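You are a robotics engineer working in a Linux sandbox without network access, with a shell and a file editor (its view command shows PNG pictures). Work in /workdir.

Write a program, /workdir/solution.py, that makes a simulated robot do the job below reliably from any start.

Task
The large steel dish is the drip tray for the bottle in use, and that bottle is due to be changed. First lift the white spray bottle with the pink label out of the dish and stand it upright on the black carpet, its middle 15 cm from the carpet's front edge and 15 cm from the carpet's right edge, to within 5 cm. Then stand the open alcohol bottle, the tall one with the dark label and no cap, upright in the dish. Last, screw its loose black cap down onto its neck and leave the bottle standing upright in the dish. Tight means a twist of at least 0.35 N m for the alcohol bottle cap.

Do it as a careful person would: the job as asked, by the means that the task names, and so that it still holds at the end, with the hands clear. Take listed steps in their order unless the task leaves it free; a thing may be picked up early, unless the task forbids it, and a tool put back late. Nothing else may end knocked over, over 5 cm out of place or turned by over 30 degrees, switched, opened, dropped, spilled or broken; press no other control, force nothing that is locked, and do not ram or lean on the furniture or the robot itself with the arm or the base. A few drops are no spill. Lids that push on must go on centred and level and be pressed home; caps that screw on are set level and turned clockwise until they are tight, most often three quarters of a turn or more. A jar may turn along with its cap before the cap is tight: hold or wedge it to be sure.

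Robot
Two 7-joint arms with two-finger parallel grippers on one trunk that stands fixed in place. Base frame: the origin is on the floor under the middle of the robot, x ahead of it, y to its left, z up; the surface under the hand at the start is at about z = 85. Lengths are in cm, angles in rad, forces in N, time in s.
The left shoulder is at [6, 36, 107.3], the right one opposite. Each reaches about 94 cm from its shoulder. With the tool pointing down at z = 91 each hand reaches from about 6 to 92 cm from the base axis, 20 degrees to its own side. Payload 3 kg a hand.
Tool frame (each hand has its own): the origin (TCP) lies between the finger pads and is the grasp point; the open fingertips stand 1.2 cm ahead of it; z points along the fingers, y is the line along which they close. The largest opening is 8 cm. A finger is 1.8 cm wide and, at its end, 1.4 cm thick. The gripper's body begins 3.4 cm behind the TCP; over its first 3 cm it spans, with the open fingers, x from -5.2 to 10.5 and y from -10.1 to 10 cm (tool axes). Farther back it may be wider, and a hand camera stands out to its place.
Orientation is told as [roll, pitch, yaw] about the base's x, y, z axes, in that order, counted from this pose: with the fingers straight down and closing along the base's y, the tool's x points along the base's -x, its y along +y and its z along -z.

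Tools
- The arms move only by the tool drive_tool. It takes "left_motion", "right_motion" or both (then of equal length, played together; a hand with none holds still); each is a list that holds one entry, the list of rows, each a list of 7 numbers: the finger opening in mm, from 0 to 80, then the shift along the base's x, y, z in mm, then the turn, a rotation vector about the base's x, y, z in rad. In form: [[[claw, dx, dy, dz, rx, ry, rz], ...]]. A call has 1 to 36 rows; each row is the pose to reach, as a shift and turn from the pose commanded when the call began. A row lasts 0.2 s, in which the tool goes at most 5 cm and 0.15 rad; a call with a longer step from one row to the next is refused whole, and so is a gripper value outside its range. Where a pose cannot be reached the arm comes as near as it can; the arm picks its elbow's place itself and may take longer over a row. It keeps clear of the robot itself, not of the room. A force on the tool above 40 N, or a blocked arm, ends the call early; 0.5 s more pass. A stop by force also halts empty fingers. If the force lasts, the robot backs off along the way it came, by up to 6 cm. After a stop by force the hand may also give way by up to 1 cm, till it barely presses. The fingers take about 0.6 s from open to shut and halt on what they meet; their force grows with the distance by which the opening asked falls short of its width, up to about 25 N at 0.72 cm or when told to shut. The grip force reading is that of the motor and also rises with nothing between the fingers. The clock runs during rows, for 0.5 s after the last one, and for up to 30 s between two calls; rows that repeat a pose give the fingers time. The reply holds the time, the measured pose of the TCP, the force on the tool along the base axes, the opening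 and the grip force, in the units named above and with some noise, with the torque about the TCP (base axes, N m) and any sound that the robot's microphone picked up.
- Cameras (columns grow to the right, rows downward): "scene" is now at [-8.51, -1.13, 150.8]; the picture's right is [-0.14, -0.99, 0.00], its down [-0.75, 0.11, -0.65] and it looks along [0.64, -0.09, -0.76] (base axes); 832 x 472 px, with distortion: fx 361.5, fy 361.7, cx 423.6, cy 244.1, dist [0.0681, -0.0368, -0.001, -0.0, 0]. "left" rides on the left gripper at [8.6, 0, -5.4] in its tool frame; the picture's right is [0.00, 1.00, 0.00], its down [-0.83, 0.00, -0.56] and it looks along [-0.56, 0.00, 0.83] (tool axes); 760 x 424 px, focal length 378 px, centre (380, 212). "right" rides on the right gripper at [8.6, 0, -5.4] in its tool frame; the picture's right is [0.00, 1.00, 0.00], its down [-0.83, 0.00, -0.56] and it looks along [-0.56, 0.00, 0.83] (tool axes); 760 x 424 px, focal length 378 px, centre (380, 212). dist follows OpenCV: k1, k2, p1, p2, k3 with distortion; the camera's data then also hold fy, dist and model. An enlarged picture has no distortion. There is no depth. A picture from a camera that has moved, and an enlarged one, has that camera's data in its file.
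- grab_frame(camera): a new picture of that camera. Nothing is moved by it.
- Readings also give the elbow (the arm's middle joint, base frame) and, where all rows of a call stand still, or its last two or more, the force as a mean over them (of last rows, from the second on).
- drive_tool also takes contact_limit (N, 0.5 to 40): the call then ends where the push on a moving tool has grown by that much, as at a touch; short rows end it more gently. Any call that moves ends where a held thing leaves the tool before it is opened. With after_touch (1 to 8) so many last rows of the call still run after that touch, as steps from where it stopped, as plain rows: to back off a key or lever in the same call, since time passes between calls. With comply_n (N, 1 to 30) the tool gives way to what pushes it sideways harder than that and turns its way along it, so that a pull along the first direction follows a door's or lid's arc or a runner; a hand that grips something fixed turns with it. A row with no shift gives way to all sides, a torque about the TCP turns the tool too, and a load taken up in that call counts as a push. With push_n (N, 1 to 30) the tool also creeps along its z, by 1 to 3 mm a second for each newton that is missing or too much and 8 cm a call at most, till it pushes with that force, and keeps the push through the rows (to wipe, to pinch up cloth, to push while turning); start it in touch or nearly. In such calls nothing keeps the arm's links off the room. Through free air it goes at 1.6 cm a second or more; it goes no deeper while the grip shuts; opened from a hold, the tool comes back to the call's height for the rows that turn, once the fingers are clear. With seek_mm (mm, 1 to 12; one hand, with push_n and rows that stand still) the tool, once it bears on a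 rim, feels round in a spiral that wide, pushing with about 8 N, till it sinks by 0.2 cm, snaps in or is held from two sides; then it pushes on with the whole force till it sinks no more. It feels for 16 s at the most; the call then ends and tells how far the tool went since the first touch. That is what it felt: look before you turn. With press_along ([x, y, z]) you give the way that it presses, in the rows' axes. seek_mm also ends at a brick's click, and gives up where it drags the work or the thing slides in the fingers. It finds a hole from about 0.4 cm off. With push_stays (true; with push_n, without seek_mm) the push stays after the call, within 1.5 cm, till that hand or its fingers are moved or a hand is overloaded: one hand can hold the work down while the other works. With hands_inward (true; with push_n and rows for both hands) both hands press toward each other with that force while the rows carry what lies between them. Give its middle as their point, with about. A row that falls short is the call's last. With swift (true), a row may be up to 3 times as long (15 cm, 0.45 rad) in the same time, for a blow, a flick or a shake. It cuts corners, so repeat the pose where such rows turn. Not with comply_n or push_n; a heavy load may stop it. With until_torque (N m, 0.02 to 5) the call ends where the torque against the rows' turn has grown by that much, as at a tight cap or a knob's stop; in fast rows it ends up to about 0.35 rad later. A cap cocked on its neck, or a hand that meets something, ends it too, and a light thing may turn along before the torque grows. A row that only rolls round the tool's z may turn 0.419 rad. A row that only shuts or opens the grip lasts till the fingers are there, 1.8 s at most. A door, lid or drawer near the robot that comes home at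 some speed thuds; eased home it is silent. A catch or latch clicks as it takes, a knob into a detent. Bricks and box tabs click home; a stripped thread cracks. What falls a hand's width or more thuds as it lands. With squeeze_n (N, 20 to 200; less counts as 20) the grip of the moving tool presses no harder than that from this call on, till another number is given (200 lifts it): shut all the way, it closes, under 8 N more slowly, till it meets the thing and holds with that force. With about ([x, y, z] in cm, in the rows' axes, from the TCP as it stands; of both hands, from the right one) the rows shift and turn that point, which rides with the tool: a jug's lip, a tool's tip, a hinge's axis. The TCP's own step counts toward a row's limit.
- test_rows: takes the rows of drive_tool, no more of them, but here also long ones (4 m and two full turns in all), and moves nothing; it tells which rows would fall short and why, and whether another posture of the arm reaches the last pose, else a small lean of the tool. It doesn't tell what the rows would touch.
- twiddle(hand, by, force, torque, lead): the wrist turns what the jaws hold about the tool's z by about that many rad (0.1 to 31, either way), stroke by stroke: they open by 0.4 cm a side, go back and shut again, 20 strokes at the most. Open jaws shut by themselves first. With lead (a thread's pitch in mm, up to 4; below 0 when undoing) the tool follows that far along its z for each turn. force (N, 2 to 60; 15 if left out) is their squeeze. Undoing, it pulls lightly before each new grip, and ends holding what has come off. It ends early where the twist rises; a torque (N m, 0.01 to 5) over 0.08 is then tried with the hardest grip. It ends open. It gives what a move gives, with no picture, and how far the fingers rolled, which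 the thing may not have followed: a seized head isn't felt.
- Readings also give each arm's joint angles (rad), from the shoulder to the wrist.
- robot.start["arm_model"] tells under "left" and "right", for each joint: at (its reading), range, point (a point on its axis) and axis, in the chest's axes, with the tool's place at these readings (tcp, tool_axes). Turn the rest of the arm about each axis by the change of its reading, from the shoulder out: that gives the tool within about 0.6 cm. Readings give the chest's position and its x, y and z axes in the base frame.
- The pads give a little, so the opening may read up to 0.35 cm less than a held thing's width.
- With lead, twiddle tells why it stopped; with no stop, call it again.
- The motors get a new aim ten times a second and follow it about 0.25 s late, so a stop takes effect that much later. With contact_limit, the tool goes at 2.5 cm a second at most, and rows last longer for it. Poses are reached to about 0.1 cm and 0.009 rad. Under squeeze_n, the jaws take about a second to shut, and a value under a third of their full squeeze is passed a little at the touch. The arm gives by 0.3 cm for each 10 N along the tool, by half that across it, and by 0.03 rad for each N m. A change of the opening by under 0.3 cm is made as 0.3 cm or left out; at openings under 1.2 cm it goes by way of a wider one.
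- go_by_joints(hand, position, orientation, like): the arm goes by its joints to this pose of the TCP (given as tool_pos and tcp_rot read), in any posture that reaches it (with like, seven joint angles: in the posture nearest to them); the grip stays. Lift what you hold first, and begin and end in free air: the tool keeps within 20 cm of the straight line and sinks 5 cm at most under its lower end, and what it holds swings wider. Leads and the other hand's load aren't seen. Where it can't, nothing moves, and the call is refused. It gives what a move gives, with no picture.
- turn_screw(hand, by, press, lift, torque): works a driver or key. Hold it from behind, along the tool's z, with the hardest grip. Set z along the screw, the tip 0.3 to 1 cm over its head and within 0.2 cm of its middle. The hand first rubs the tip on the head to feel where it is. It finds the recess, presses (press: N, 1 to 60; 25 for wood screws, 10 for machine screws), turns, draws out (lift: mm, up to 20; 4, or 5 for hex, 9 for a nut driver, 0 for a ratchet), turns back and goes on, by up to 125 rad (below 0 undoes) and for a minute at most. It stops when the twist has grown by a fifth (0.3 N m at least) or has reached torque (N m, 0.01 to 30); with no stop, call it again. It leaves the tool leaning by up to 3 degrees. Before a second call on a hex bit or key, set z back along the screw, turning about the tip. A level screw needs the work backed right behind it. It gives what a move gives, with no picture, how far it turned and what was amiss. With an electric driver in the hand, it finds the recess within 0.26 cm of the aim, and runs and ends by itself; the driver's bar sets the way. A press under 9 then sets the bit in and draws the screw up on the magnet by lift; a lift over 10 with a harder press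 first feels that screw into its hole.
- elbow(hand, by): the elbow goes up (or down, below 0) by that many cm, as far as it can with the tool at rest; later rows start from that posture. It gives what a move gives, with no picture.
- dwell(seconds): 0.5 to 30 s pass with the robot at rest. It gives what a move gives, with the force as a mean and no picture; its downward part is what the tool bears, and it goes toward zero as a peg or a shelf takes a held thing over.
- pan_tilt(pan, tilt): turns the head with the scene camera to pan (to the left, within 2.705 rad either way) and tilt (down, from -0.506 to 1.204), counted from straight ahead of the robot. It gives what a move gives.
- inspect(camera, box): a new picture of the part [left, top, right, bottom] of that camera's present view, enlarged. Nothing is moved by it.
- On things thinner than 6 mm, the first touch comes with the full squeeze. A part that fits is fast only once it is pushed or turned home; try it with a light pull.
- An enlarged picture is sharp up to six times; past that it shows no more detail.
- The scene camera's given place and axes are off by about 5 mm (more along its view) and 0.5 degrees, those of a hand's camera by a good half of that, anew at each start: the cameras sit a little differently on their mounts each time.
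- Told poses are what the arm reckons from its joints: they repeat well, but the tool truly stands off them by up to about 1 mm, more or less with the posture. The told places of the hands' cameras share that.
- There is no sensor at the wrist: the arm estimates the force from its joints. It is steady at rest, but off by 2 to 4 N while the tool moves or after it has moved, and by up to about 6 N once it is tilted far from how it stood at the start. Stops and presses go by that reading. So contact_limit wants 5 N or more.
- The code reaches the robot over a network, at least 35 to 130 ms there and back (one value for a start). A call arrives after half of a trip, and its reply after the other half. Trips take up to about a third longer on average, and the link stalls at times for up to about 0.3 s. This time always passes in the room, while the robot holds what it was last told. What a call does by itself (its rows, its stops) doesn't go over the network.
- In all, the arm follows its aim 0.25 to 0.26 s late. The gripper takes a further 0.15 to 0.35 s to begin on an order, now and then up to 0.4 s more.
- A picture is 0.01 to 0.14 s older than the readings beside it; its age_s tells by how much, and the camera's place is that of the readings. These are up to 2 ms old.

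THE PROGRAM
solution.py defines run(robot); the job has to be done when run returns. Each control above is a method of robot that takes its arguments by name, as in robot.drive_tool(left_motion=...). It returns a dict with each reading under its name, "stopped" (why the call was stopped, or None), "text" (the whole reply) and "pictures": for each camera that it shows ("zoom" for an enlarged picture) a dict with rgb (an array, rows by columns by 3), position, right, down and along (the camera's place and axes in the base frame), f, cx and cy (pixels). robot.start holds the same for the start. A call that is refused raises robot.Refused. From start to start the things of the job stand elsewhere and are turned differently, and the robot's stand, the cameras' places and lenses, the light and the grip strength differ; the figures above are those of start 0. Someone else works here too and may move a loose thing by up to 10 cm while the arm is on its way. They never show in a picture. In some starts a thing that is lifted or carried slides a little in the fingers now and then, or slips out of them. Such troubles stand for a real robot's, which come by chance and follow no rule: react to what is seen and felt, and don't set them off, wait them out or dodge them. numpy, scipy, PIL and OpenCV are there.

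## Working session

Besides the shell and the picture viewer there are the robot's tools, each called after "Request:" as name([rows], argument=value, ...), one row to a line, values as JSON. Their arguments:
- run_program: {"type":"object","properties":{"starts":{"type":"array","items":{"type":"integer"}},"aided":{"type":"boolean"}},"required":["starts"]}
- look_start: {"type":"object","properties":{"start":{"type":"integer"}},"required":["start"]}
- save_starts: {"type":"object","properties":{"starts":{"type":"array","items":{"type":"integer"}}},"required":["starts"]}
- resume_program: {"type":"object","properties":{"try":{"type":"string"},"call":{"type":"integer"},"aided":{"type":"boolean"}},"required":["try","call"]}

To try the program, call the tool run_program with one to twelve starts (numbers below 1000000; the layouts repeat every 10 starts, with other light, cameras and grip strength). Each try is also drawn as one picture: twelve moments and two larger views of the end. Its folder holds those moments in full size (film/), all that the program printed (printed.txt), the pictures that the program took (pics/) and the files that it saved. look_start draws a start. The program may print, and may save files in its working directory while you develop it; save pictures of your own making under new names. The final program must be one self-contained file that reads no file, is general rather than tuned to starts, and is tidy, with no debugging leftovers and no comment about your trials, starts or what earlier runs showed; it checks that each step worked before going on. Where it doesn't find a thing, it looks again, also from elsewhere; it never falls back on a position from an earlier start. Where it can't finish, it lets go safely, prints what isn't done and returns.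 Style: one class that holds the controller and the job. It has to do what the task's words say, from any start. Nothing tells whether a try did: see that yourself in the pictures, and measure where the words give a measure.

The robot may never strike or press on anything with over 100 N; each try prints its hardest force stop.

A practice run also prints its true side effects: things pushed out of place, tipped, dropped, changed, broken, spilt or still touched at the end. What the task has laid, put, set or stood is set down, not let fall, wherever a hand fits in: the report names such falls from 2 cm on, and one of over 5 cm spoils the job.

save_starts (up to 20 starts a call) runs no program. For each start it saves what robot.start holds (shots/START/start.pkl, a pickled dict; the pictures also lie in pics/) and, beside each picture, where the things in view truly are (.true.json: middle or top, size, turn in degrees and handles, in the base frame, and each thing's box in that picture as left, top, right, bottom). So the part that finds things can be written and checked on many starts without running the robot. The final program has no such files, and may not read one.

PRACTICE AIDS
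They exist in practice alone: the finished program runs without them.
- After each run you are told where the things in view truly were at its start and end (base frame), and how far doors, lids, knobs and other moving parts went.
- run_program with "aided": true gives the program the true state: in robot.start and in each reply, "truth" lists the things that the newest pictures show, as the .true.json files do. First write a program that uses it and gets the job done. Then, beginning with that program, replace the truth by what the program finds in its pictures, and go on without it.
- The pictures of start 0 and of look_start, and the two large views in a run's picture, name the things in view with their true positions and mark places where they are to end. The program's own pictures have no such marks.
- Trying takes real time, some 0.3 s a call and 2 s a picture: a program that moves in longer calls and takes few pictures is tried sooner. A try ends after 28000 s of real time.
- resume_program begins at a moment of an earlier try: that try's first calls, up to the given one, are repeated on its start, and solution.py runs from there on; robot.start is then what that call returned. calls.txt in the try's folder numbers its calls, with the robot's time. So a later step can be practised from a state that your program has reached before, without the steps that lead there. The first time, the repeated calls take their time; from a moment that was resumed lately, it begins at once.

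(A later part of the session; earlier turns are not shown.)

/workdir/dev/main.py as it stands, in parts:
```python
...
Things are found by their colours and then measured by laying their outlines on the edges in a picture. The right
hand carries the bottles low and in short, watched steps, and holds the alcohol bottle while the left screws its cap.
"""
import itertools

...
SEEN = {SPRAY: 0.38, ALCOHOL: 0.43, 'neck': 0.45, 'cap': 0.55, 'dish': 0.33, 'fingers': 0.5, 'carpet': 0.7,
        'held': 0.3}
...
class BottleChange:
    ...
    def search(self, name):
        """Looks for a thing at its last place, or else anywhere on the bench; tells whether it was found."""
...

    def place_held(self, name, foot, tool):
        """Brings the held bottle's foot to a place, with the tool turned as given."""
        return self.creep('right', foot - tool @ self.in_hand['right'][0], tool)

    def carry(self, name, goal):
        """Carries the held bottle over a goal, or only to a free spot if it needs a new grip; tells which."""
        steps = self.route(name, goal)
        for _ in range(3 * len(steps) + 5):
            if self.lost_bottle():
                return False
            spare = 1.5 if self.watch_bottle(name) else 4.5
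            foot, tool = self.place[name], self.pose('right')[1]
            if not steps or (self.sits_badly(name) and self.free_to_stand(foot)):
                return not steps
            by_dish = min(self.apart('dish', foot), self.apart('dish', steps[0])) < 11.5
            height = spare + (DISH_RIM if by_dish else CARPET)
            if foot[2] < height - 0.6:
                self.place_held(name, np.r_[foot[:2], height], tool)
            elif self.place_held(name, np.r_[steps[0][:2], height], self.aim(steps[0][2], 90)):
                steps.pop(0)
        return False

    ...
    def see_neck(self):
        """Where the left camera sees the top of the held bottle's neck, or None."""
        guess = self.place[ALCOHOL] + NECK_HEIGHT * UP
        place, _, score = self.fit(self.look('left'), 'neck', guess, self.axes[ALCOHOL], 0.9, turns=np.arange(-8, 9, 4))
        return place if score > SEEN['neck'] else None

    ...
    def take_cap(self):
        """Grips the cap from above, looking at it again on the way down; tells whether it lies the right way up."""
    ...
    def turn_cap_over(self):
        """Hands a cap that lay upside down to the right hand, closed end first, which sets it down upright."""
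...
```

```bash
cd /workdir; sed -n 660,1000p dev/main.py
```

```text
    # ---------------------------------------------------------------- the cap

    def see_neck(self):
        """Where the left camera sees the top of the held bottle's neck, or None."""
        guess = self.place[ALCOHOL] + NECK_HEIGHT * UP
        place, _, score = self.fit(self.look('left'), 'neck', guess, self.axes[ALCOHOL], 0.9, turns=np.arange(-8, 9, 4))
        return place if score > SEEN['neck'] else None

    def measure_neck(self):
        """Sees the neck from three sides, which gives both its middle and what error the left camera has left."""
        above = self.place[ALCOHOL] + (NECK_HEIGHT + LOOK_DOWN) * UP
        self.fly('left', above, self.aim(95, 0))
        terms, sights = [], []
        for heading in (5, 95, 180, 140, 50):
            self.move('left', above, self.aim(heading, 0))
            neck = self.see_neck()
            if neck is not None:
                terms.append(np.c_[np.eye(2), self.pose('left')[1][:2, :2]])
                sights.append(neck[:2])
            if len(sights) == 3:
                break
        if len(sights) < 2:
            raise RuntimeError('the neck of the alcohol bottle is not to be seen')
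        solved = np.linalg.lstsq(np.vstack(terms), np.hstack(sights), rcond=None)[0]
        self.place[ALCOHOL] = np.r_[solved[:2], DISH_FLOOR]
        self.camera_error['left'] += np.r_[solved[2:], 0]

    def has_cap(self, hand):
        return abs(self.gap(hand) - CAP_WIDTH) < 0.3

    def cap_lies_open(self):
        """Whether the left camera looks into the cap, whose inside is far darker than its rim."""
        def brightness(*radii):
            points = self.place['cap'] + np.vstack([self.ring(CAP_HEIGHT, radius, radius)[0] for radius in radii])
            column, row = np.clip(self.project(view, points).astype(int), 0, np.array(image.shape[::-1]) - 1).T
            return image[row, column]

        view = self.look('left')
        image = view['rgb'].mean(2)
        return np.percentile(brightness(0.5, 0.8, 1.1), 30) < 0.3 * np.median(brightness(1.5))

    def cap_approach(self):
        """Tool axes for the cap; by the dish's wall the fingers close along it, with the camera on the free side."""
        outward = self.place['cap'] - self.place['dish']
        if self.apart('dish', self.place['cap']) > 13:
            return self.aim(180, 0)
        heading = self.heading_of(outward if self.apart('dish', self.place['cap']) > 7 else -outward)
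        return self.aim(np.clip((heading + 107) % 360 - 107, -80, 225), 0)

    def take_cap(self):
        """Grips the cap from above, looking at it again on the way down; tells whether it lies the right way up."""
        for _ in range(6):
            self.find('cap')
            if min(self.apart(name, self.place['cap']) for name in (SPRAY, ALCOHOL)) < CAP_ROOM:
                raise RuntimeError('the cap lies too close to a bottle')
            tool = self.cap_approach()
            self.fly('left', np.r_[self.place['cap'][:2], ABOVE_ALL], tool)
            if not self.track('cap', 'left'):
                continue
            self.opening['left'] = 55.0 if self.apart('dish', self.place['cap']) > 7 else 41.0
            arrived = True
            for height in (CAP_HEIGHT + LOOK_DOWN, CAP_GRIP + 3):
                arrived = arrived and self.creep('left', self.place['cap'] + height * UP, tool)
                before = self.place['cap']
                arrived = arrived and self.track('cap', 'left')
            if arrived and np.linalg.norm(self.place['cap'] - before) < 0.25:
                self.place['cap'] = before
            upright = not self.cap_lies_open()
            if arrived and self.creep('left', self.place['cap'] + CAP_GRIP * UP, tool):
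                self.jaws('left', 0)
                if self.has_cap('left'):
                    self.take_hold('left', 'cap')
                    return upright
            self.leave_cap('left')
        raise RuntimeError('the cap could not be picked up')

    def leave_cap(self, hand):
        """Opens a hand and rises from the cap."""
        self.release(hand, 48)
        self.holding[hand] = None
        self.move(hand, np.r_[self.pose(hand)[0][:2], ABOVE_ALL])
        self.opening[hand] = 80.0

    def watch_cap(self):
        """Measures how far the cap has slid in the left fingers; tells whether they still have it."""
        self.follow_hold('left')
        if not self.has_cap('left'):
            return False
        place, _, _ = self.fit(self.look('left'), 'cap', self.place['cap'] - 0.6 * UP, self.axes['cap'], 0.9, UP[None])
        if self.place['cap'][2] - place[2] > 0.25:
            self.place['cap'] = place
            self.note_hold('left')
        return True

    def put_cap_down(self, hand):
        """Sets the cap down on the bare bench for a new grip, if the hand still has it."""
        spot = self.place['dish'] + CAP_SPOT
        self.jaws(hand, 0)
        if self.has_cap(hand):
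            self.fly(hand, np.r_[spot[:2], ABOVE_ALL - 2], self.aim(180, 0))
        if self.has_cap(hand):
            self.move(hand, spot + (CAP_GRIP + 2.5) * UP)
        if self.has_cap(hand):
            self.touch_down(hand, 2.7, 0.1)
            self.place['cap'] = spot
        self.leave_cap(hand)

    def turn_cap_over(self):
        """Hands a cap that lay upside down to the right hand, closed end first, which sets it down upright."""
        if self.holding['right']:
            self.let_go()
        self.rest_right()
        giving, taking = self.turn([1, 0, 0], -90) @ self.aim(180, 0), self.aim(90, 90)
        self.move('left', np.r_[self.pose('left')[0][:2], ABOVE_ALL])
        if not (self.watch_cap() and self.fly('left', HANDOVER, giving)):
            return
        self.follow_hold('left')
        grip = self.place['cap'] + (CAP_HEIGHT - CAP_GRIP) * taking[:, 2]
        self.opening['right'] = 55.0
        if self.fly('right', grip - NEAR * taking[:, 2], taking) and self.creep('right', grip, taking):
            self.jaws('right', 0)
        giver = 'left' if self.has_cap('right') else 'right'
        self.release(giver, 55)
        tcp, tool = self.pose(giver)
        self.move(giver, tcp - FAR * tool[:, 2])
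        if giver == 'left':
            self.holding.update(left=None, right='cap')
            self.rest_left()
            self.put_cap_down('right')
        self.opening['right'] = 80.0
        self.rest_right()

    def fetch_cap(self):
        """Looks for a fallen cap in and by the dish and takes it away, with the alcohol bottle aside meanwhile."""
        self.clear_hands()
        self.stand(ALCOHOL, 3.0, aside=True)
        self.rest_right()
        if self.search('cap'):
            if not self.take_cap():
                self.turn_cap_over()
        self.clear_hands()
        self.stand(ALCOHOL, 1.6)
        self.find('cap')

    def bring_cap(self):
        """Lifts the cap and brings it over the neck; tells whether it came along well."""
        above = self.place[ALCOHOL] + (NECK_HEIGHT + LOOK_DOWN) * UP
        start = self.pose('left')[0]
        for place in (start + 4 * UP, np.r_[start[:2], above[2]], above):
            self.move('left', place, self.aim(180, 0))
            if not self.watch_cap():
                return False
        return True

    def seat_cap(self):
        """Lowers the cap over the neck; where it lands on the rim, it tries again close by."""
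        neck, tool = self.place[ALCOHOL] + NECK_HEIGHT * UP, self.aim(180, 0)
        offsets = [np.zeros(3)] + [radius * self.toward(angle) for radius, step in ((0.15, 60), (0.3, 30))
                                   for angle in range(0, 360, step)]
        for offset in offsets:
            hover = neck + offset + 0.5 * UP - tool @ self.in_hand['left'][0]
            for _ in range(2):
                if self.has_cap('left') and np.linalg.norm(self.pose('left')[0] - hover) > 0.04:
                    self.creep('left', hover, tool)
            if self.has_cap('left'):
                self.touch_down('left', 2.2, 0.1)
            if not self.has_cap('left'):
                return self.cap_fell_on(neck)
            self.follow_hold('left')
            if self.place['cap'][2] < neck[2] - 0.7:
                return True
            self.move('left', self.pose('left')[0] + 0.6 * UP)
        return False

    def cap_fell_on(self, neck):
        """Looks whether a cap that has left the fingers has dropped over the neck, the right way up."""
        self.opening['left'] = 55.0
        self.move('left', neck + LOOK_DOWN * UP)
        self.place['cap'], _, score = self.fit(self.look('left'), 'cap', neck - UP, np.eye(3), 0.3, np.eye(3))
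        return score > SEEN['held'] and self.see_neck() is None and not self.cap_lies_open()

    def try_cap(self):
        """Twists the cap slowly clockwise with the hardest grip; returns the most that the two wrists felt of it."""
        def moment():
            return (self.state['left_moment'][2] - self.state['right_moment'][2]) / 2

        tcp, tool = self.pose('left')
        self.move('left', tcp, self.turn(UP, 30) @ tool)
        slack, felt = moment(), []
        self.jaws('left', 0)
        for _ in range(7):
            self.drive('left', np.ones(4), twist=-0.018 * UP)
            felt.append(moment())
            if felt[-1] - slack > CAP_TORQUE:
                break
        self.drive('left', np.ones(2), twist=0.02 * UP)
        self.release('left', 48)
        return max(felt) - (slack + moment()) / 2

    def tighten_cap(self):
        """Turns the seated cap clockwise until it is tight; tells whether it took to its thread."""
        self.jaws('left', 42)
        self.holding['left'] = None
        grip, tool, turned = np.r_[self.pose('left')[0][:2], self.place['cap'][2] + CAP_GRIP], self.aim(180, 0), 0.0
        for by in (5.5, 2.0, 2.0):
            if not self.is_at('left', grip, tool):
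                self.creep('left', grip, tool)
            reply = self.call('twiddle', hand='left', by=by, force=20, torque=CAP_TORQUE, lead=3.5)
            self.opening['left'] = 10 * self.gap('left')
            turned += abs(reply['fingers rolled'])
            twist = self.try_cap()
            if twist > PROOF_TORQUE:
                return turned > 2.5
            grip[2] = self.pose('left')[0][2]
        if twist > PROOF_TORQUE / 2:
            raise RuntimeError('the fingers slip on the cap before it is surely tight')
        return False

    def take_cap_off(self):
        """Unscrews a cap that went on crooked and lifts it off the neck."""
        self.call('twiddle', hand='left', by=-6.0, force=30, lead=-3.5)
        self.jaws('left', 0)
        if not self.creep('left', self.pose('left')[0] + 3 * UP):
            raise RuntimeError('the cap neither runs down tight nor comes off')
        self.holding['left'] = 'cap'

    def cap_bottle(self):
        """Holds the alcohol bottle in the dish with the right hand and screws the cap on with the left."""
        for _ in range(7):
            if not self.search('cap') or self.apart(ALCOHOL, self.place['cap']) < CAP_ROOM + 1:
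                self.fetch_cap()
            if not self.holding['right']:
                self.grasp(ALCOHOL, HOLD_GRIP, most=126)
                self.measure_neck()
            if not self.take_cap():
                self.turn_cap_over()
            elif self.bring_cap() and self.seat_cap():
                if self.tighten_cap():
                    self.done.add('cap')
                    return
                self.take_cap_off()
            if self.holding['left']:
                self.put_cap_down('left')
        raise RuntimeError('the cap does not go on')

    # ---------------------------------------------------------------- the job

    def prepare(self):
        self.call('pan_tilt', pan=-0.1, tilt=0.85)
        self.rest_left()
        self.fly('right', (48, -35, 125), self.aim(150, 0))
        self.align_hand_camera('left')
        self.align_hand_camera('right')
        for name in ('carpet', 'dish', SPRAY, ALCOHOL):
            self.find(name)

    def clear_hands(self):
        """Sets down whatever is held and takes both hands away."""
        if self.holding['left']:
            self.put_cap_down('left')
        elif self.pose('left')[0][2] < ABOVE_ALL - 3:
            self.leave_cap('left')
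        self.rest_left()
        name = self.holding['right']
        if name == 'cap':
            self.put_cap_down('right')
        elif name:
            self.follow_hold('right')
            if self.place[name][2] > self.ground(self.place[name]) + 0.3:
                self.touch_down('right', 7, 0.2)
            self.let_go()
        self.rest_right()

    def change_bottle(self):
        """The three steps, and then a last look at both bottles with the hands out of the way."""
        self.prepare()
        self.stand(SPRAY, 2.5)
        self.stand(ALCOHOL, 1.6)
        self.cap_bottle()
        self.clear_hands()
        self.stand(SPRAY, 3.5)
        self.stand(ALCOHOL, 2.2)

    def work(self):
        for part in (self.change_bottle, self.clear_hands):
            try:
                part()
            except (RuntimeError, self.robot.Refused) as trouble:
                print(f'Stopped: {trouble}.')
        steps = {SPRAY: 'standing the spray bottle on the carpet', ALCOHOL: 'standing the alcohol bottle in the dish',
                 'cap': 'screwing its cap tight'}
        to_do = [words for step, words in steps.items() if step not in self.done]
        print('Not done: ' + '; '.join(to_do) + '.' if to_do else 'Done.')


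def run(robot):
    BottleChange(robot).work()
```

```bash
cd /workdir; cp dev/main.py dev/main_v5.py
python - <<'EOF'
p='dev/main.py'
s=open(p).read()
old="""        if self.search('cap'):
            if not self.take_cap():
                self.turn_cap_over()
"""
new="""        if self.search('cap') and not self.take_cap():
            self.turn_cap_over()
"""
assert s.count(old)==1
s=s.replace(old,new)
old="""hand carries the bottles low and in short, watched steps, and holds the alcohol bottle while the left screws its cap.
"""
new="""hand carries the bottles low and in short, watched steps, and holds the alcohol bottle while the left screws its cap.
What slides in the fingers is set down and taken anew; a fallen cap is looked for, and turned over if need be.
"""
assert s.count(old)==1
s=s.replace(old,new)
old="return score > SEEN['held'] and self.see_neck() is None"
assert s.count(old)==1
s=s.replace(old,"return score > SEEN['cap'] and self.see_neck() is None")
open(p,'w').write(s)
EOF
awk 'length>120{print FILENAME": "FNR": "length}' dev/main.py
python - <<'EOF'
import ast,re
s=open('/workdir/dev/main.py').read()
t=ast.parse(s)
names=[n.name for n in ast.walk(t) if isinstance(n,ast.FunctionDef)]
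for n in names:
    if len(re.findall(r'\b'+n+r'\b',s))<2: print('unused def',n)
for n in t.body:
    if isinstance(n,ast.Assign):
        for x in ast.walk(n.targets[0]):
            if isinstance(x,ast.Name) and len(re.findall(r'\b'+x.id+r'\b',s))<2: print('unused const',x.id)
for f in ast.walk(t):
    if isinstance(f,ast.FunctionDef):
        st={x.id for x in ast.walk(f) if isinstance(x,ast.Name) and isinstance(x.ctx,ast.Store)}
        ld={x.id for x in ast.walk(f) if isinstance(x,ast.Name) and isinstance(x.ctx,ast.Load)}
        for v in st-ld-{'_'}: print('unused local',f.name,v)
        for a in f.args.args:
            if a.arg not in ld and a.arg!='self': print('unused arg',f.name,a.arg)
print(re.findall(r'truth|open\(|print\(',s))
EOF
cp dev/main.py solution.py; wc solution.py
```

```text
unused def __init__
unused arg place_held name
['open(', 'open(', 'open(', 'print(', 'print(']
  956  5571 48782 solution.py
```

Request:
run_program(starts=[100,101,102,103,104,105,106,107,108,109,110,111])

```text
start 100: the program ran to its end; ended at 305 s after 177 calls; force stops 0; side effects: none; picture: runs/032_start100/film.png
truly, at the start (base frame, cm): glue activator bottle middle [35.2, -20.0, 95.6], turned -90.0 degrees; black bench carpet top [64.0, 5.0, 85.6], turned -90.0 degrees; alcohol bottle middle [33.6, 2.9, 94.2], turned 76.0 degrees; parts dish top [35.2, -20.0, 86.4], turned -90.0 degrees; activator spray button middle [35.2, -20.0, 105.9], slid to -0.0 (shut 0.0, open 0.4); cored solder wire middle [77.6, -34.9, 85.1], turned -87.0 degrees; soldering iron middle [83.5, -37.8, 88.9], turned -90.0 degrees; soldering iron cradle middle [83.5, -39.8, 87.3], turned -90.0 degrees; alcohol bottle cap middle [35.0, 15.0, 85.8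], turned -90.0 degrees; steel parts dish middle [35.2, -20.0, 87.1], turned -90.0 degrees; soldering station power key middle [93.9, -42.8, 92.5], slid to -0.0 (shut 0.0, open 0.2); tip tinner tin middle [82.0, -56.0, 85.5], turned -90.0 degrees
truly, at the end (base frame, cm): glue activator bottle middle [62.3, -1.8, 94.8], turned -116.0 degrees; black bench carpet top [64.0, 5.0, 85.6], turned -90.0 degrees; alcohol bottle middle [34.7, -20.2, 95.6], turned 34.0 degrees; parts dish top [35.2, -20.0, 86.4], turned -90.0 degrees; alcohol bottle cap middle [34.7, -20.2, 104.3], turned -7.0 degrees; steel parts dish middle [35.2, -20.0, 87.1], turned -90.0 degrees; activator spray button middle [62.3, -1.8, 105.1], slid to -0.0 (shut 0.0, open 0.4); cored solder wire middle [77.6, -34.9, 85.1], turned -87.0 degrees; soldering iron middle [83.5, -37.8, 88.9], turned -90.0 degrees
truly, parts that move: activator spray button slides from 0 (shut) to 4 (open) mm: -0 at the start, -0 to -0 on the way, -0 at the end; soldering station power key slides from 0 (shut) to 2 (open) mm: -0 at the start, -0 to -0 on the way, -0 at the end; multimeter dial turns from 0 (shut) to 180 (open) degrees: 0 at the start, 0 to 0 on the way, 0 at the end
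Done.

start 101: the program ran to its end; ended at 267 s after 158 calls; force stops 0; side effects: none; picture: runs/032_start101/film.png
truly, at the start (base frame, cm): glue activator bottle middle [35.2, -25.0, 95.6], turned -90.0 degrees; black bench carpet top [64.0, 0.0, 85.6], turned -90.0 degrees; alcohol bottle middle [35.1, -12.8, 94.2], turned 58.0 degrees; parts dish top [35.2, -25.0, 86.4], turned -90.0 degrees; activator spray button middle [35.2, -25.0, 105.9], slid to -0.0 (shut 0.0, open 0.4); alcohol bottle cap middle [35.0, 10.0, 85.8], turned -90.0 degrees; steel parts dish middle [35.2, -25.0, 87.1], turned -90.0 degrees
truly, at the end (base frame, cm): glue activator bottle middle [61.9, -6.1, 94.8], turned -118.0 degrees; black bench carpet top [64.0, 0.0, 85.6], turned -90.0 degrees; alcohol bottle middle [35.0, -24.8, 95.6], turned 24.0 degrees; parts dish top [35.2, -25.0, 86.4], turned -90.0 degrees; alcohol bottle cap middle [35.0, -24.8, 104.3], turned 3.0 degrees; activator spray button middle [61.9, -6.1, 105.1], slid to -0.0 (shut 0.0, open 0.4); steel parts dish middle [35.2, -25.0, 87.1], turned -90.0 degrees; cored solder wire middle [77.7, -39.9, 85.1], turned -87.0 degrees; soldering iron middle [83.5, -42.8, 88.9], turned -90.0 degrees
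truly, parts that move: activator spray button slides from 0 (shut) to 4 (open) mm: -0 at the start, -0 to -0 on the way, -0 at the end; multimeter dial turns from 0 (shut) to 180 (open) degrees: 0 at the start, 0 to 0 on the way, 0 at the end
Done.

start 102: the program ran to its end; ended at 283 s after 168 calls; force stops 0; side effects: none; picture: runs/032_start102/film.png
truly, at the start (base frame, cm): glue activator bottle middle [40.2, -20.0, 95.6], turned -90.0 degrees; black bench carpet top [69.0, 5.0, 85.6], turned -90.0 degrees; alcohol bottle middle [41.8, -1.4, 94.2], turned -106.0 degrees; parts dish top [40.2, -20.0, 86.4], turned -90.0 degrees; activator spray button middle [40.2, -20.0, 105.9], slid to -0.0 (shut 0.0, open 0.4); alcohol bottle cap middle [40.0, 15.0, 85.8], turned -90.0 degrees; steel parts dish middle [40.2, -20.0, 87.1], turned -90.0 degrees
truly, at the end (base frame, cm): glue activator bottle middle [68.0, -1.7, 94.8], turned -118.0 degrees; black bench carpet top [69.0, 5.0, 85.6], turned -90.0 degrees; alcohol bottle middle [40.4, -20.0, 95.6], turned -67.0 degrees; parts dish top [40.2, -20.0, 86.4], turned -90.0 degrees; alcohol bottle cap middle [40.4, -20.0, 104.3], turned -1.0 degrees; steel parts dish middle [40.2, -20.0, 87.1], turned -90.0 degrees; activator spray button middle [68.0, -1.7, 105.1], slid to -0.0 (shut 0.0, open 0.4)
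truly, parts that move: activator spray button slides from 0 (shut) to 4 (open) mm: -0 at the start, -0 to -0 on the way, -0 at the end; multimeter dial turns from 0 (shut) to 180 (open) degrees: 0 at the start, 0 to 0 on the way, 0 at the end
Done.

start 103: the program ran to its end; ended at 288 s after 168 calls; force stops 0; side effects: none; picture: runs/032_start103/film.png
truly, at the start (base frame, cm): glue activator bottle middle [35.2, -20.0, 95.6], turned -90.0 degrees; black bench carpet top [64.0, 5.0, 85.6], turned -90.0 degrees; alcohol bottle middle [34.2, 1.3, 94.2], turned -150.0 degrees; parts dish top [35.2, -20.0, 86.4], turned -90.0 degrees; activator spray button middle [35.2, -20.0, 105.9], slid to -0.0 (shut 0.0, open 0.4); alcohol bottle cap middle [35.0, 15.0, 85.8], turned -90.0 degrees; steel parts dish middle [35.2, -20.0, 87.1], turned -90.0 degrees
truly, at the end (base frame, cm): glue activator bottle middle [62.6, -1.5, 94.8], turned -118.0 degrees; black bench carpet top [64.0, 5.0, 85.6], turned -90.0 degrees; alcohol bottle middle [35.0, -20.0, 95.6], turned -156.0 degrees; parts dish top [35.2, -20.0, 86.4], turned -90.0 degrees; alcohol bottle cap middle [35.0, -20.0, 104.3], turned 3.0 degrees; steel parts dish middle [35.2, -20.0, 87.1], turned -90.0 degrees; activator spray button middle [62.6, -1.5, 105.1], slid to -0.0 (shut 0.0, open 0.4); cored solder wire middle [77.6, -34.9, 85.1], turned -87.0 degrees; soldering iron middle [83.5, -37.8, 88.9], turned -90.0 degrees
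truly, parts that move: activator spray button slides from 0 (shut) to 4 (open) mm: -0 at the start, -0 to -0 on the way, -0 at the end; multimeter dial turns from 0 (shut) to 180 (open) degrees: 0 at the start, 0 to 0 on the way, 0 at the end
Done.

start 104: the program ran to its end; ended at 291 s after 167 calls; force stops 0; side effects: none; picture: runs/032_start104/film.png
truly, at the start (base frame, cm): glue activator bottle middle [40.2, -20.0, 95.6], turned -90.0 degrees; black bench carpet top [69.0, 5.0, 85.6], turned -90.0 degrees; alcohol bottle middle [42.3, 9.0, 94.2], turned 73.0 degrees; parts dish top [40.2, -20.0, 86.4], turned -90.0 degrees; activator spray button middle [40.2, -20.0, 105.9], slid to -0.0 (shut 0.0, open 0.4); steel parts dish middle [40.2, -20.0, 87.1], turned -90.0 degrees; alcohol bottle cap middle [40.0, 15.0, 85.8], turned -90.0 degrees; test lead middle [90.5, 14.9, 86.3]
truly, at the end (base frame, cm): glue activator bottle middle [67.4, -1.8, 94.8], turned -118.0 degrees; black bench carpet top [69.0, 5.0, 85.6], turned -90.0 degrees; alcohol bottle middle [40.0, -19.8, 95.6], turned 120.0 degrees; parts dish top [40.2, -20.0, 86.4], turned -90.0 degrees; alcohol bottle cap middle [40.0, -19.8, 104.3], turned 17.0 degrees; steel parts dish middle [40.2, -20.0, 87.1], turned -90.0 degrees; activator spray button middle [67.4, -1.8, 105.1], slid to -0.0 (shut 0.0, open 0.4)
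truly, parts that move: activator spray button slides from 0 (shut) to 4 (open) mm: -0 at the start, -0 to -0 on the way, -0 at the end; multimeter dial turns from 0 (shut) to 180 (open) degrees: 0 at the start, 0 to 0 on the way, 0 at the end
Done.

start 105: the program ran to its end; ended at 289 s after 165 calls; force stops 0; side effects: none; picture: runs/032_start105/film.png
truly, at the start (base frame, cm): glue activator bottle middle [45.2, -20.0, 95.6], turned -90.0 degrees; black bench carpet top [74.0, 5.0, 85.6], turned -90.0 degrees; alcohol bottle middle [45.8, -7.5, 94.2], turned 170.0 degrees; parts dish top [45.2, -20.0, 86.4], turned -90.0 degrees; activator spray button middle [45.2, -20.0, 105.9], slid to -0.0 (shut 0.0, open 0.4); alcohol bottle cap middle [45.0, 15.0, 85.8], turned -90.0 degrees; steel parts dish middle [45.2, -20.0, 87.1], turned -90.0 degrees
truly, at the end (base frame, cm): glue activator bottle middle [73.2, -1.4, 94.8], turned -118.0 degrees; black bench carpet top [74.0, 5.0, 85.6], turned -90.0 degrees; alcohol bottle middle [45.3, -20.6, 95.6], turned -162.0 degrees; parts dish top [45.2, -20.0, 86.4], turned -90.0 degrees; alcohol bottle cap middle [45.3, -20.6, 104.3], turned 3.0 degrees; steel parts dish middle [45.2, -20.0, 87.1], turned -90.0 degrees; activator spray button middle [73.2, -1.4, 105.1], slid to -0.0 (shut 0.0, open 0.4)
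truly, parts that move: activator spray button slides from 0 (shut) to 4 (open) mm: -0 at the start, -0 to -0 on the way, -0 at the end; multimeter dial turns from 0 (shut) to 180 (open) degrees: 0 at the start, 0 to 0 on the way, 0 at the end
Done.

start 106: the program ran to its end; ended at 280 s after 169 calls; force stops 0; side effects: none; picture: runs/032_start106/film.png
truly, at the start (base frame, cm): glue activator bottle middle [40.2, -25.0, 95.6], turned -90.0 degrees; black bench carpet top [69.0, 0.0, 85.6], turned -90.0 degrees; alcohol bottle middle [39.6, -4.7, 94.2], turned 60.0 degrees; parts dish top [40.2, -25.0, 86.4], turned -90.0 degrees; activator spray button middle [40.2, -25.0, 105.9], slid to -0.0 (shut 0.0, open 0.4); steel parts dish middle [40.2, -25.0, 87.1], turned -90.0 degrees; grey jack lead middle [83.5, 40.5, 89.4]; test lead middle [90.5, 9.9, 86.3]; alcohol bottle cap middle [40.0, 10.0, 85.8], turned -90.0 degrees
truly, at the end (base frame, cm): glue activator bottle middle [67.8, -6.5, 94.8], turned -115.0 degrees; black bench carpet top [69.0, 0.0, 85.6], turned -90.0 degrees; alcohol bottle middle [40.3, -25.1, 95.6], turned 25.0 degrees; parts dish top [40.2, -25.0, 86.4], turned -90.0 degrees; alcohol bottle cap middle [40.3, -25.1, 104.3], turned -8.0 degrees; steel parts dish middle [40.2, -25.0, 87.1], turned -90.0 degrees; activator spray button middle [67.8, -6.5, 105.1], slid to -0.0 (shut 0.0, open 0.4)
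truly, parts that move: activator spray button slides from 0 (shut) to 4 (open) mm: -0 at the start, -0 to -0 on the way, -0 at the end; multimeter dial turns from 0 (shut) to 180 (open) degrees: 0 at the start, 0 to 0 on the way, 0 at the end
Done.

start 107: the program ran to its end; ended at 301 s after 175 calls; force stops 0; side effects: none; picture: runs/032_start107/film.png
truly, at the start (base frame, cm): glue activator bottle middle [40.2, -20.0, 95.6], turned -90.0 degrees; black bench carpet top [69.0, 5.0, 85.6], turned -90.0 degrees; alcohol bottle middle [40.1, 8.9, 94.2], turned -16.0 degrees; parts dish top [40.2, -20.0, 86.4], turned -90.0 degrees; activator spray button middle [40.2, -20.0, 105.9], slid to -0.0 (shut 0.0, open 0.4); alcohol bottle cap middle [40.0, 15.0, 85.8], turned -90.0 degrees; steel parts dish middle [40.2, -20.0, 87.1], turned -90.0 degrees
truly, at the end (base frame, cm): glue activator bottle middle [67.6, -1.5, 94.8], turned -118.0 degrees; black bench carpet top [69.0, 5.0, 85.6], turned -90.0 degrees; alcohol bottle middle [40.0, -19.9, 95.6], turned 23.0 degrees; parts dish top [40.2, -20.0, 86.4], turned -90.0 degrees; alcohol bottle cap middle [40.0, -19.9, 104.3], turned 2.0 degrees; steel parts dish middle [40.2, -20.0, 87.1], turned -90.0 degrees; activator spray button middle [67.6, -1.5, 105.1], slid to -0.0 (shut 0.0, open 0.4)
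truly, parts that move: activator spray button slides from 0 (shut) to 4 (open) mm: -0 at the start, -0 to -0 on the way, -0 at the end; multimeter dial turns from 0 (shut) to 180 (open) degrees: 0 at the start, 0 to 0 on the way, 0 at the end
Done.

start 108: the program ran to its end; ended at 277 s after 167 calls; force stops 0; side effects: none; picture: runs/032_start108/film.png
truly, at the start (base frame, cm): glue activator bottle middle [45.2, -20.0, 95.6], turned -90.0 degrees; black bench carpet top [74.0, 5.0, 85.6], turned -90.0 degrees; alcohol bottle middle [46.3, -1.9, 94.2], turned 148.0 degrees; parts dish top [45.2, -20.0, 86.4], turned -90.0 degrees; activator spray button middle [45.2, -20.0, 105.9], slid to -0.0 (shut 0.0, open 0.4); alcohol bottle cap middle [45.0, 15.0, 85.8], turned -90.0 degrees; steel parts dish middle [45.2, -20.0, 87.1], turned -90.0 degrees
truly, at the end (base frame, cm): glue activator bottle middle [72.4, -1.4, 94.8], turned -116.0 degrees; black bench carpet top [74.0, 5.0, 85.6], turned -90.0 degrees; alcohol bottle middle [45.2, -19.9, 95.6], turned 104.0 degrees; parts dish top [45.2, -20.0, 86.4], turned -90.0 degrees; alcohol bottle cap middle [45.2, -19.9, 104.3], turned -5.0 degrees; steel parts dish middle [45.2, -20.0, 87.1], turned -90.0 degrees; activator spray button middle [72.4, -1.4, 105.1], slid to -0.0 (shut 0.0, open 0.4)
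truly, parts that move: activator spray button slides from 0 (shut) to 4 (open) mm: -0 at the start, -0 to -0 on the way, -0 at the end; multimeter dial turns from 0 (shut) to 180 (open) degrees: 0 at the start, 0 to 0 on the way, 0 at the end
Done.

start 109: the program ran to its end; ended at 287 s after 166 calls; force stops 0; side effects: none; picture: runs/032_start109/film.png
truly, at the start (base frame, cm): glue activator bottle middle [45.2, -20.0, 95.6], turned -90.0 degrees; black bench carpet top [74.0, 5.0, 85.6], turned -90.0 degrees; alcohol bottle middle [43.8, -0.4, 94.2], turned 69.0 degrees; parts dish top [45.2, -20.0, 86.4], turned -90.0 degrees; activator spray button middle [45.2, -20.0, 105.9], slid to -0.0 (shut 0.0, open 0.4); steel parts dish middle [45.2, -20.0, 87.1], turned -90.0 degrees; alcohol bottle cap middle [45.0, 15.0, 85.8], turned -90.0 degrees
truly, at the end (base frame, cm): glue activator bottle middle [72.8, -1.1, 94.8], turned -116.0 degrees; black bench carpet top [74.0, 5.0, 85.6], turned -90.0 degrees; alcohol bottle middle [45.1, -19.8, 95.6], turned 27.0 degrees; parts dish top [45.2, -20.0, 86.4], turned -90.0 degrees; alcohol bottle cap middle [45.1, -19.8, 104.3], turned 13.0 degrees; steel parts dish middle [45.2, -20.0, 87.1], turned -90.0 degrees; activator spray button middle [72.8, -1.1, 105.1], slid to -0.0 (shut 0.0, open 0.4)
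truly, parts that move: activator spray button slides from 0 (shut) to 4 (open) mm: -0 at the start, -0 to -0 on the way, -0 at the end; multimeter dial turns from 0 (shut) to 180 (open) degrees: 0 at the start, 0 to 0 on the way, 0 at the end
Done.

start 110: the program ran to its end; ended at 279 s after 167 calls; force stops 0; side effects: none; picture: runs/032_start110/film.png
truly, at the start (base frame, cm): glue activator bottle middle [35.2, -20.0, 95.6], turned -90.0 degrees; black bench carpet top [64.0, 5.0, 85.6], turned -90.0 degrees; alcohol bottle middle [33.6, 2.9, 94.2], turned 76.0 degrees; parts dish top [35.2, -20.0, 86.4], turned -90.0 degrees; activator spray button middle [35.2, -20.0, 105.9], slid to -0.0 (shut 0.0, open 0.4); steel parts dish middle [35.2, -20.0, 87.1], turned -90.0 degrees; grey jack lead middle [78.5, 45.5, 89.4]; test lead middle [85.5, 14.9, 86.3]; alcohol bottle cap middle [35.0, 15.0, 85.8], turned -90.0 degrees; test lead plug middle [91.7, 15.8, 88.8], turned -110.0 degrees; thin ground lead middle [77.0, 50.2, 88.4]; test lead plug middle [92.2, 17.1, 88.8], turned -110.0 degrees; test lead middle [90.5, 18.6, 86.5]; cored solder wire middle [77.7, -34.9, 85.1], turned -87.0 degrees; wired control plate middle [84.6, 50.3, 94.1], turned -84.0 degrees; braided pickup lead middle [77.3, 53.0, 88.9]
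truly, at the end (base frame, cm): glue activator bottle middle [62.6, -1.0, 94.8], turned -118.0 degrees; black bench carpet top [64.0, 5.0, 85.6], turned -90.0 degrees; alcohol bottle middle [35.1, -19.9, 95.6], turned 116.0 degrees; parts dish top [35.2, -20.0, 86.4], turned -90.0 degrees; alcohol bottle cap middle [35.1, -19.9, 104.3], turned 3.0 degrees; steel parts dish middle [35.2, -20.0, 87.1], turned -90.0 degrees; activator spray button middle [62.6, -1.0, 105.1], slid to -0.0 (shut 0.0, open 0.4); soldering iron middle [83.5, -37.8, 88.9], turned -90.0 degrees
truly, parts that move: activator spray button slides from 0 (shut) to 4 (open) mm: -0 at the start, -0 to -0 on the way, -0 at the end; multimeter dial turns from 0 (shut) to 180 (open) degrees: 0 at the start, 0 to 0 on the way, 0 at the end
Done.

start 111: the program ran to its end; ended at 277 s after 160 calls; force stops 0; side effects: none; picture: runs/032_start111/film.png
truly, at the start (base frame, cm): glue activator bottle middle [35.2, -25.0, 95.6], turned -90.0 degrees; black bench carpet top [64.0, 0.0, 85.6], turned -90.0 degrees; alcohol bottle middle [35.1, -12.8, 94.2], turned 58.0 degrees; parts dish top [35.2, -25.0, 86.4], turned -90.0 degrees; activator spray button middle [35.2, -25.0, 105.9], slid to -0.0 (shut 0.0, open 0.4); steel parts dish middle [35.2, -25.0, 87.1], turned -90.0 degrees; amplifier fuse middle [79.0, -9.0, 85.9], turned -20.0 degrees; alcohol bottle cap middle [35.0, 10.0, 85.8], turned -90.0 degrees
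truly, at the end (base frame, cm): glue activator bottle middle [62.5, -6.3, 94.8], turned -118.0 degrees; black bench carpet top [64.0, 0.0, 85.6], turned -90.0 degrees; alcohol bottle middle [35.2, -25.0, 95.6], turned 22.0 degrees; parts dish top [35.2, -25.0, 86.4], turned -90.0 degrees; alcohol bottle cap middle [35.2, -25.0, 104.3], turned 5.0 degrees; activator spray button middle [62.5, -6.3, 105.1], slid to -0.0 (shut 0.0, open 0.4); steel parts dish middle [35.2, -25.0, 87.1], turned -90.0 degrees; cored solder wire middle [77.7, -39.9, 85.1], turned -87.0 degrees; soldering iron middle [83.5, -42.8, 88.9], turned -90.0 degrees
truly, parts that move: activator spray button slides from 0 (shut) to 4 (open) mm: -0 at the start, -0 to -0 on the way, -0 at the end; multimeter dial turns from 0 (shut) to 180 (open) degrees: 0 at the start, 0 to 0 on the way, 0 at the end
Done.
```

View /workdir/runs/032_start100/film.png

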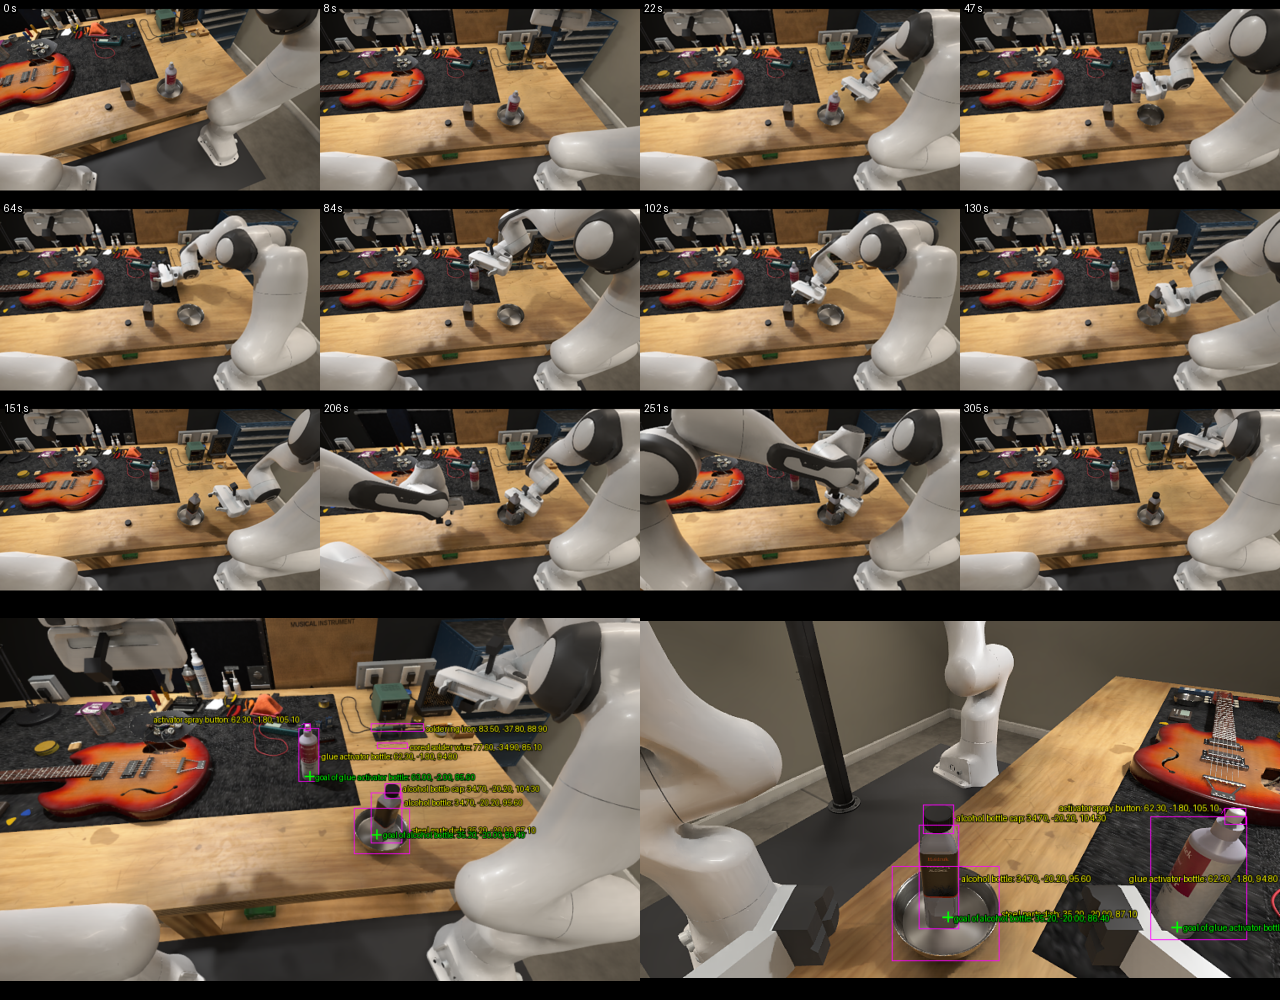

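```bash
cd /workdir; ls runs/032_start100; ls runs/032_start100/film; cat runs/032_start100/printed.txt; tail -n 45 runs/032_start100/calls.txt | cut -c1-220
```

```text
calls.txt
film
film.png
pics
printed.txt
solution.py
00_0s.png
01_8s.png
02_22s.png
03_47s.png
04_64s.png
05_84s.png
06_102s.png
07_130s.png
08_151s.png
09_206s.png
10_251s.png
11_305s.png
Done.
133 211.3 s drive_tool
134 213.3 s drive_tool
135 214.3 s drive_tool
136 214.4 s grab_frame
137 217.5 s drive_tool
138 217.6 s grab_frame
139 221.9 s drive_tool
140 221.9 s grab_frame
141 225.1 s drive_tool
142 226.1 s drive_tool
143 231.0 s drive_tool
144 232.8 s drive_tool
145 250.9 s twiddle
146 252.9 s drive_tool
147 254.7 s drive_tool
148 256.1 s drive_tool
149 257.5 s drive_tool
150 258.9 s drive_tool
151 259.9 s drive_tool
152 261.8 s drive_tool
153 263.2 s drive_tool
154 264.6 s drive_tool
155 266.0 s drive_tool
156 267.9 s drive_tool
157 269.3 s drive_tool
158 270.7 s drive_tool
159 272.1 s drive_tool
160 273.5 s drive_tool
161 274.9 s drive_tool
162 276.7 s drive_tool
163 280.3 s drive_tool
164 286.3 s drive_tool
165 288.2 s drive_tool
166 289.6 s drive_tool
167 291.0 s drive_tool
168 292.6 s drive_tool
169 294.4 s drive_tool
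170 294.4 s inspect
171 299.8 s drive_tool
172 302.4 s drive_tool
173 304.4 s drive_tool
174 304.5 s inspect
175 304.7 s inspect
176 304.9 s inspect
177 305.4 s inspect
```

```bash
cd /workdir
python - <<'EOF'
p='dev/main.py'
s=open(p).read()
print(s.count('place_held(name, '), s.count('place_held(self, name, '))
s=s.replace('place_held(name, ','place_held(').replace('place_held(self, name, ','place_held(self, ')
open(p,'w').write(s)
EOF
grep -n "place_held" dev/main.py; cp dev/main.py solution.py; python -c "import ast;ast.parse(open('/workdir/solution.py').read())"; md5sum solution.py
```

```text
3 1
578:    def place_held(self, foot, tool):
595:                self.place_held(np.r_[foot[:2], height], tool)
596:            elif self.place_held(np.r_[steps[0][:2], height], self.aim(steps[0][2], 90)):
606:            self.place_held(np.r_[foot[:2], max(foot[2], self.ground(foot) + 1.5)], upright @ tool)
15e43cad084b88f7620deb62118e2253  solution.py
```

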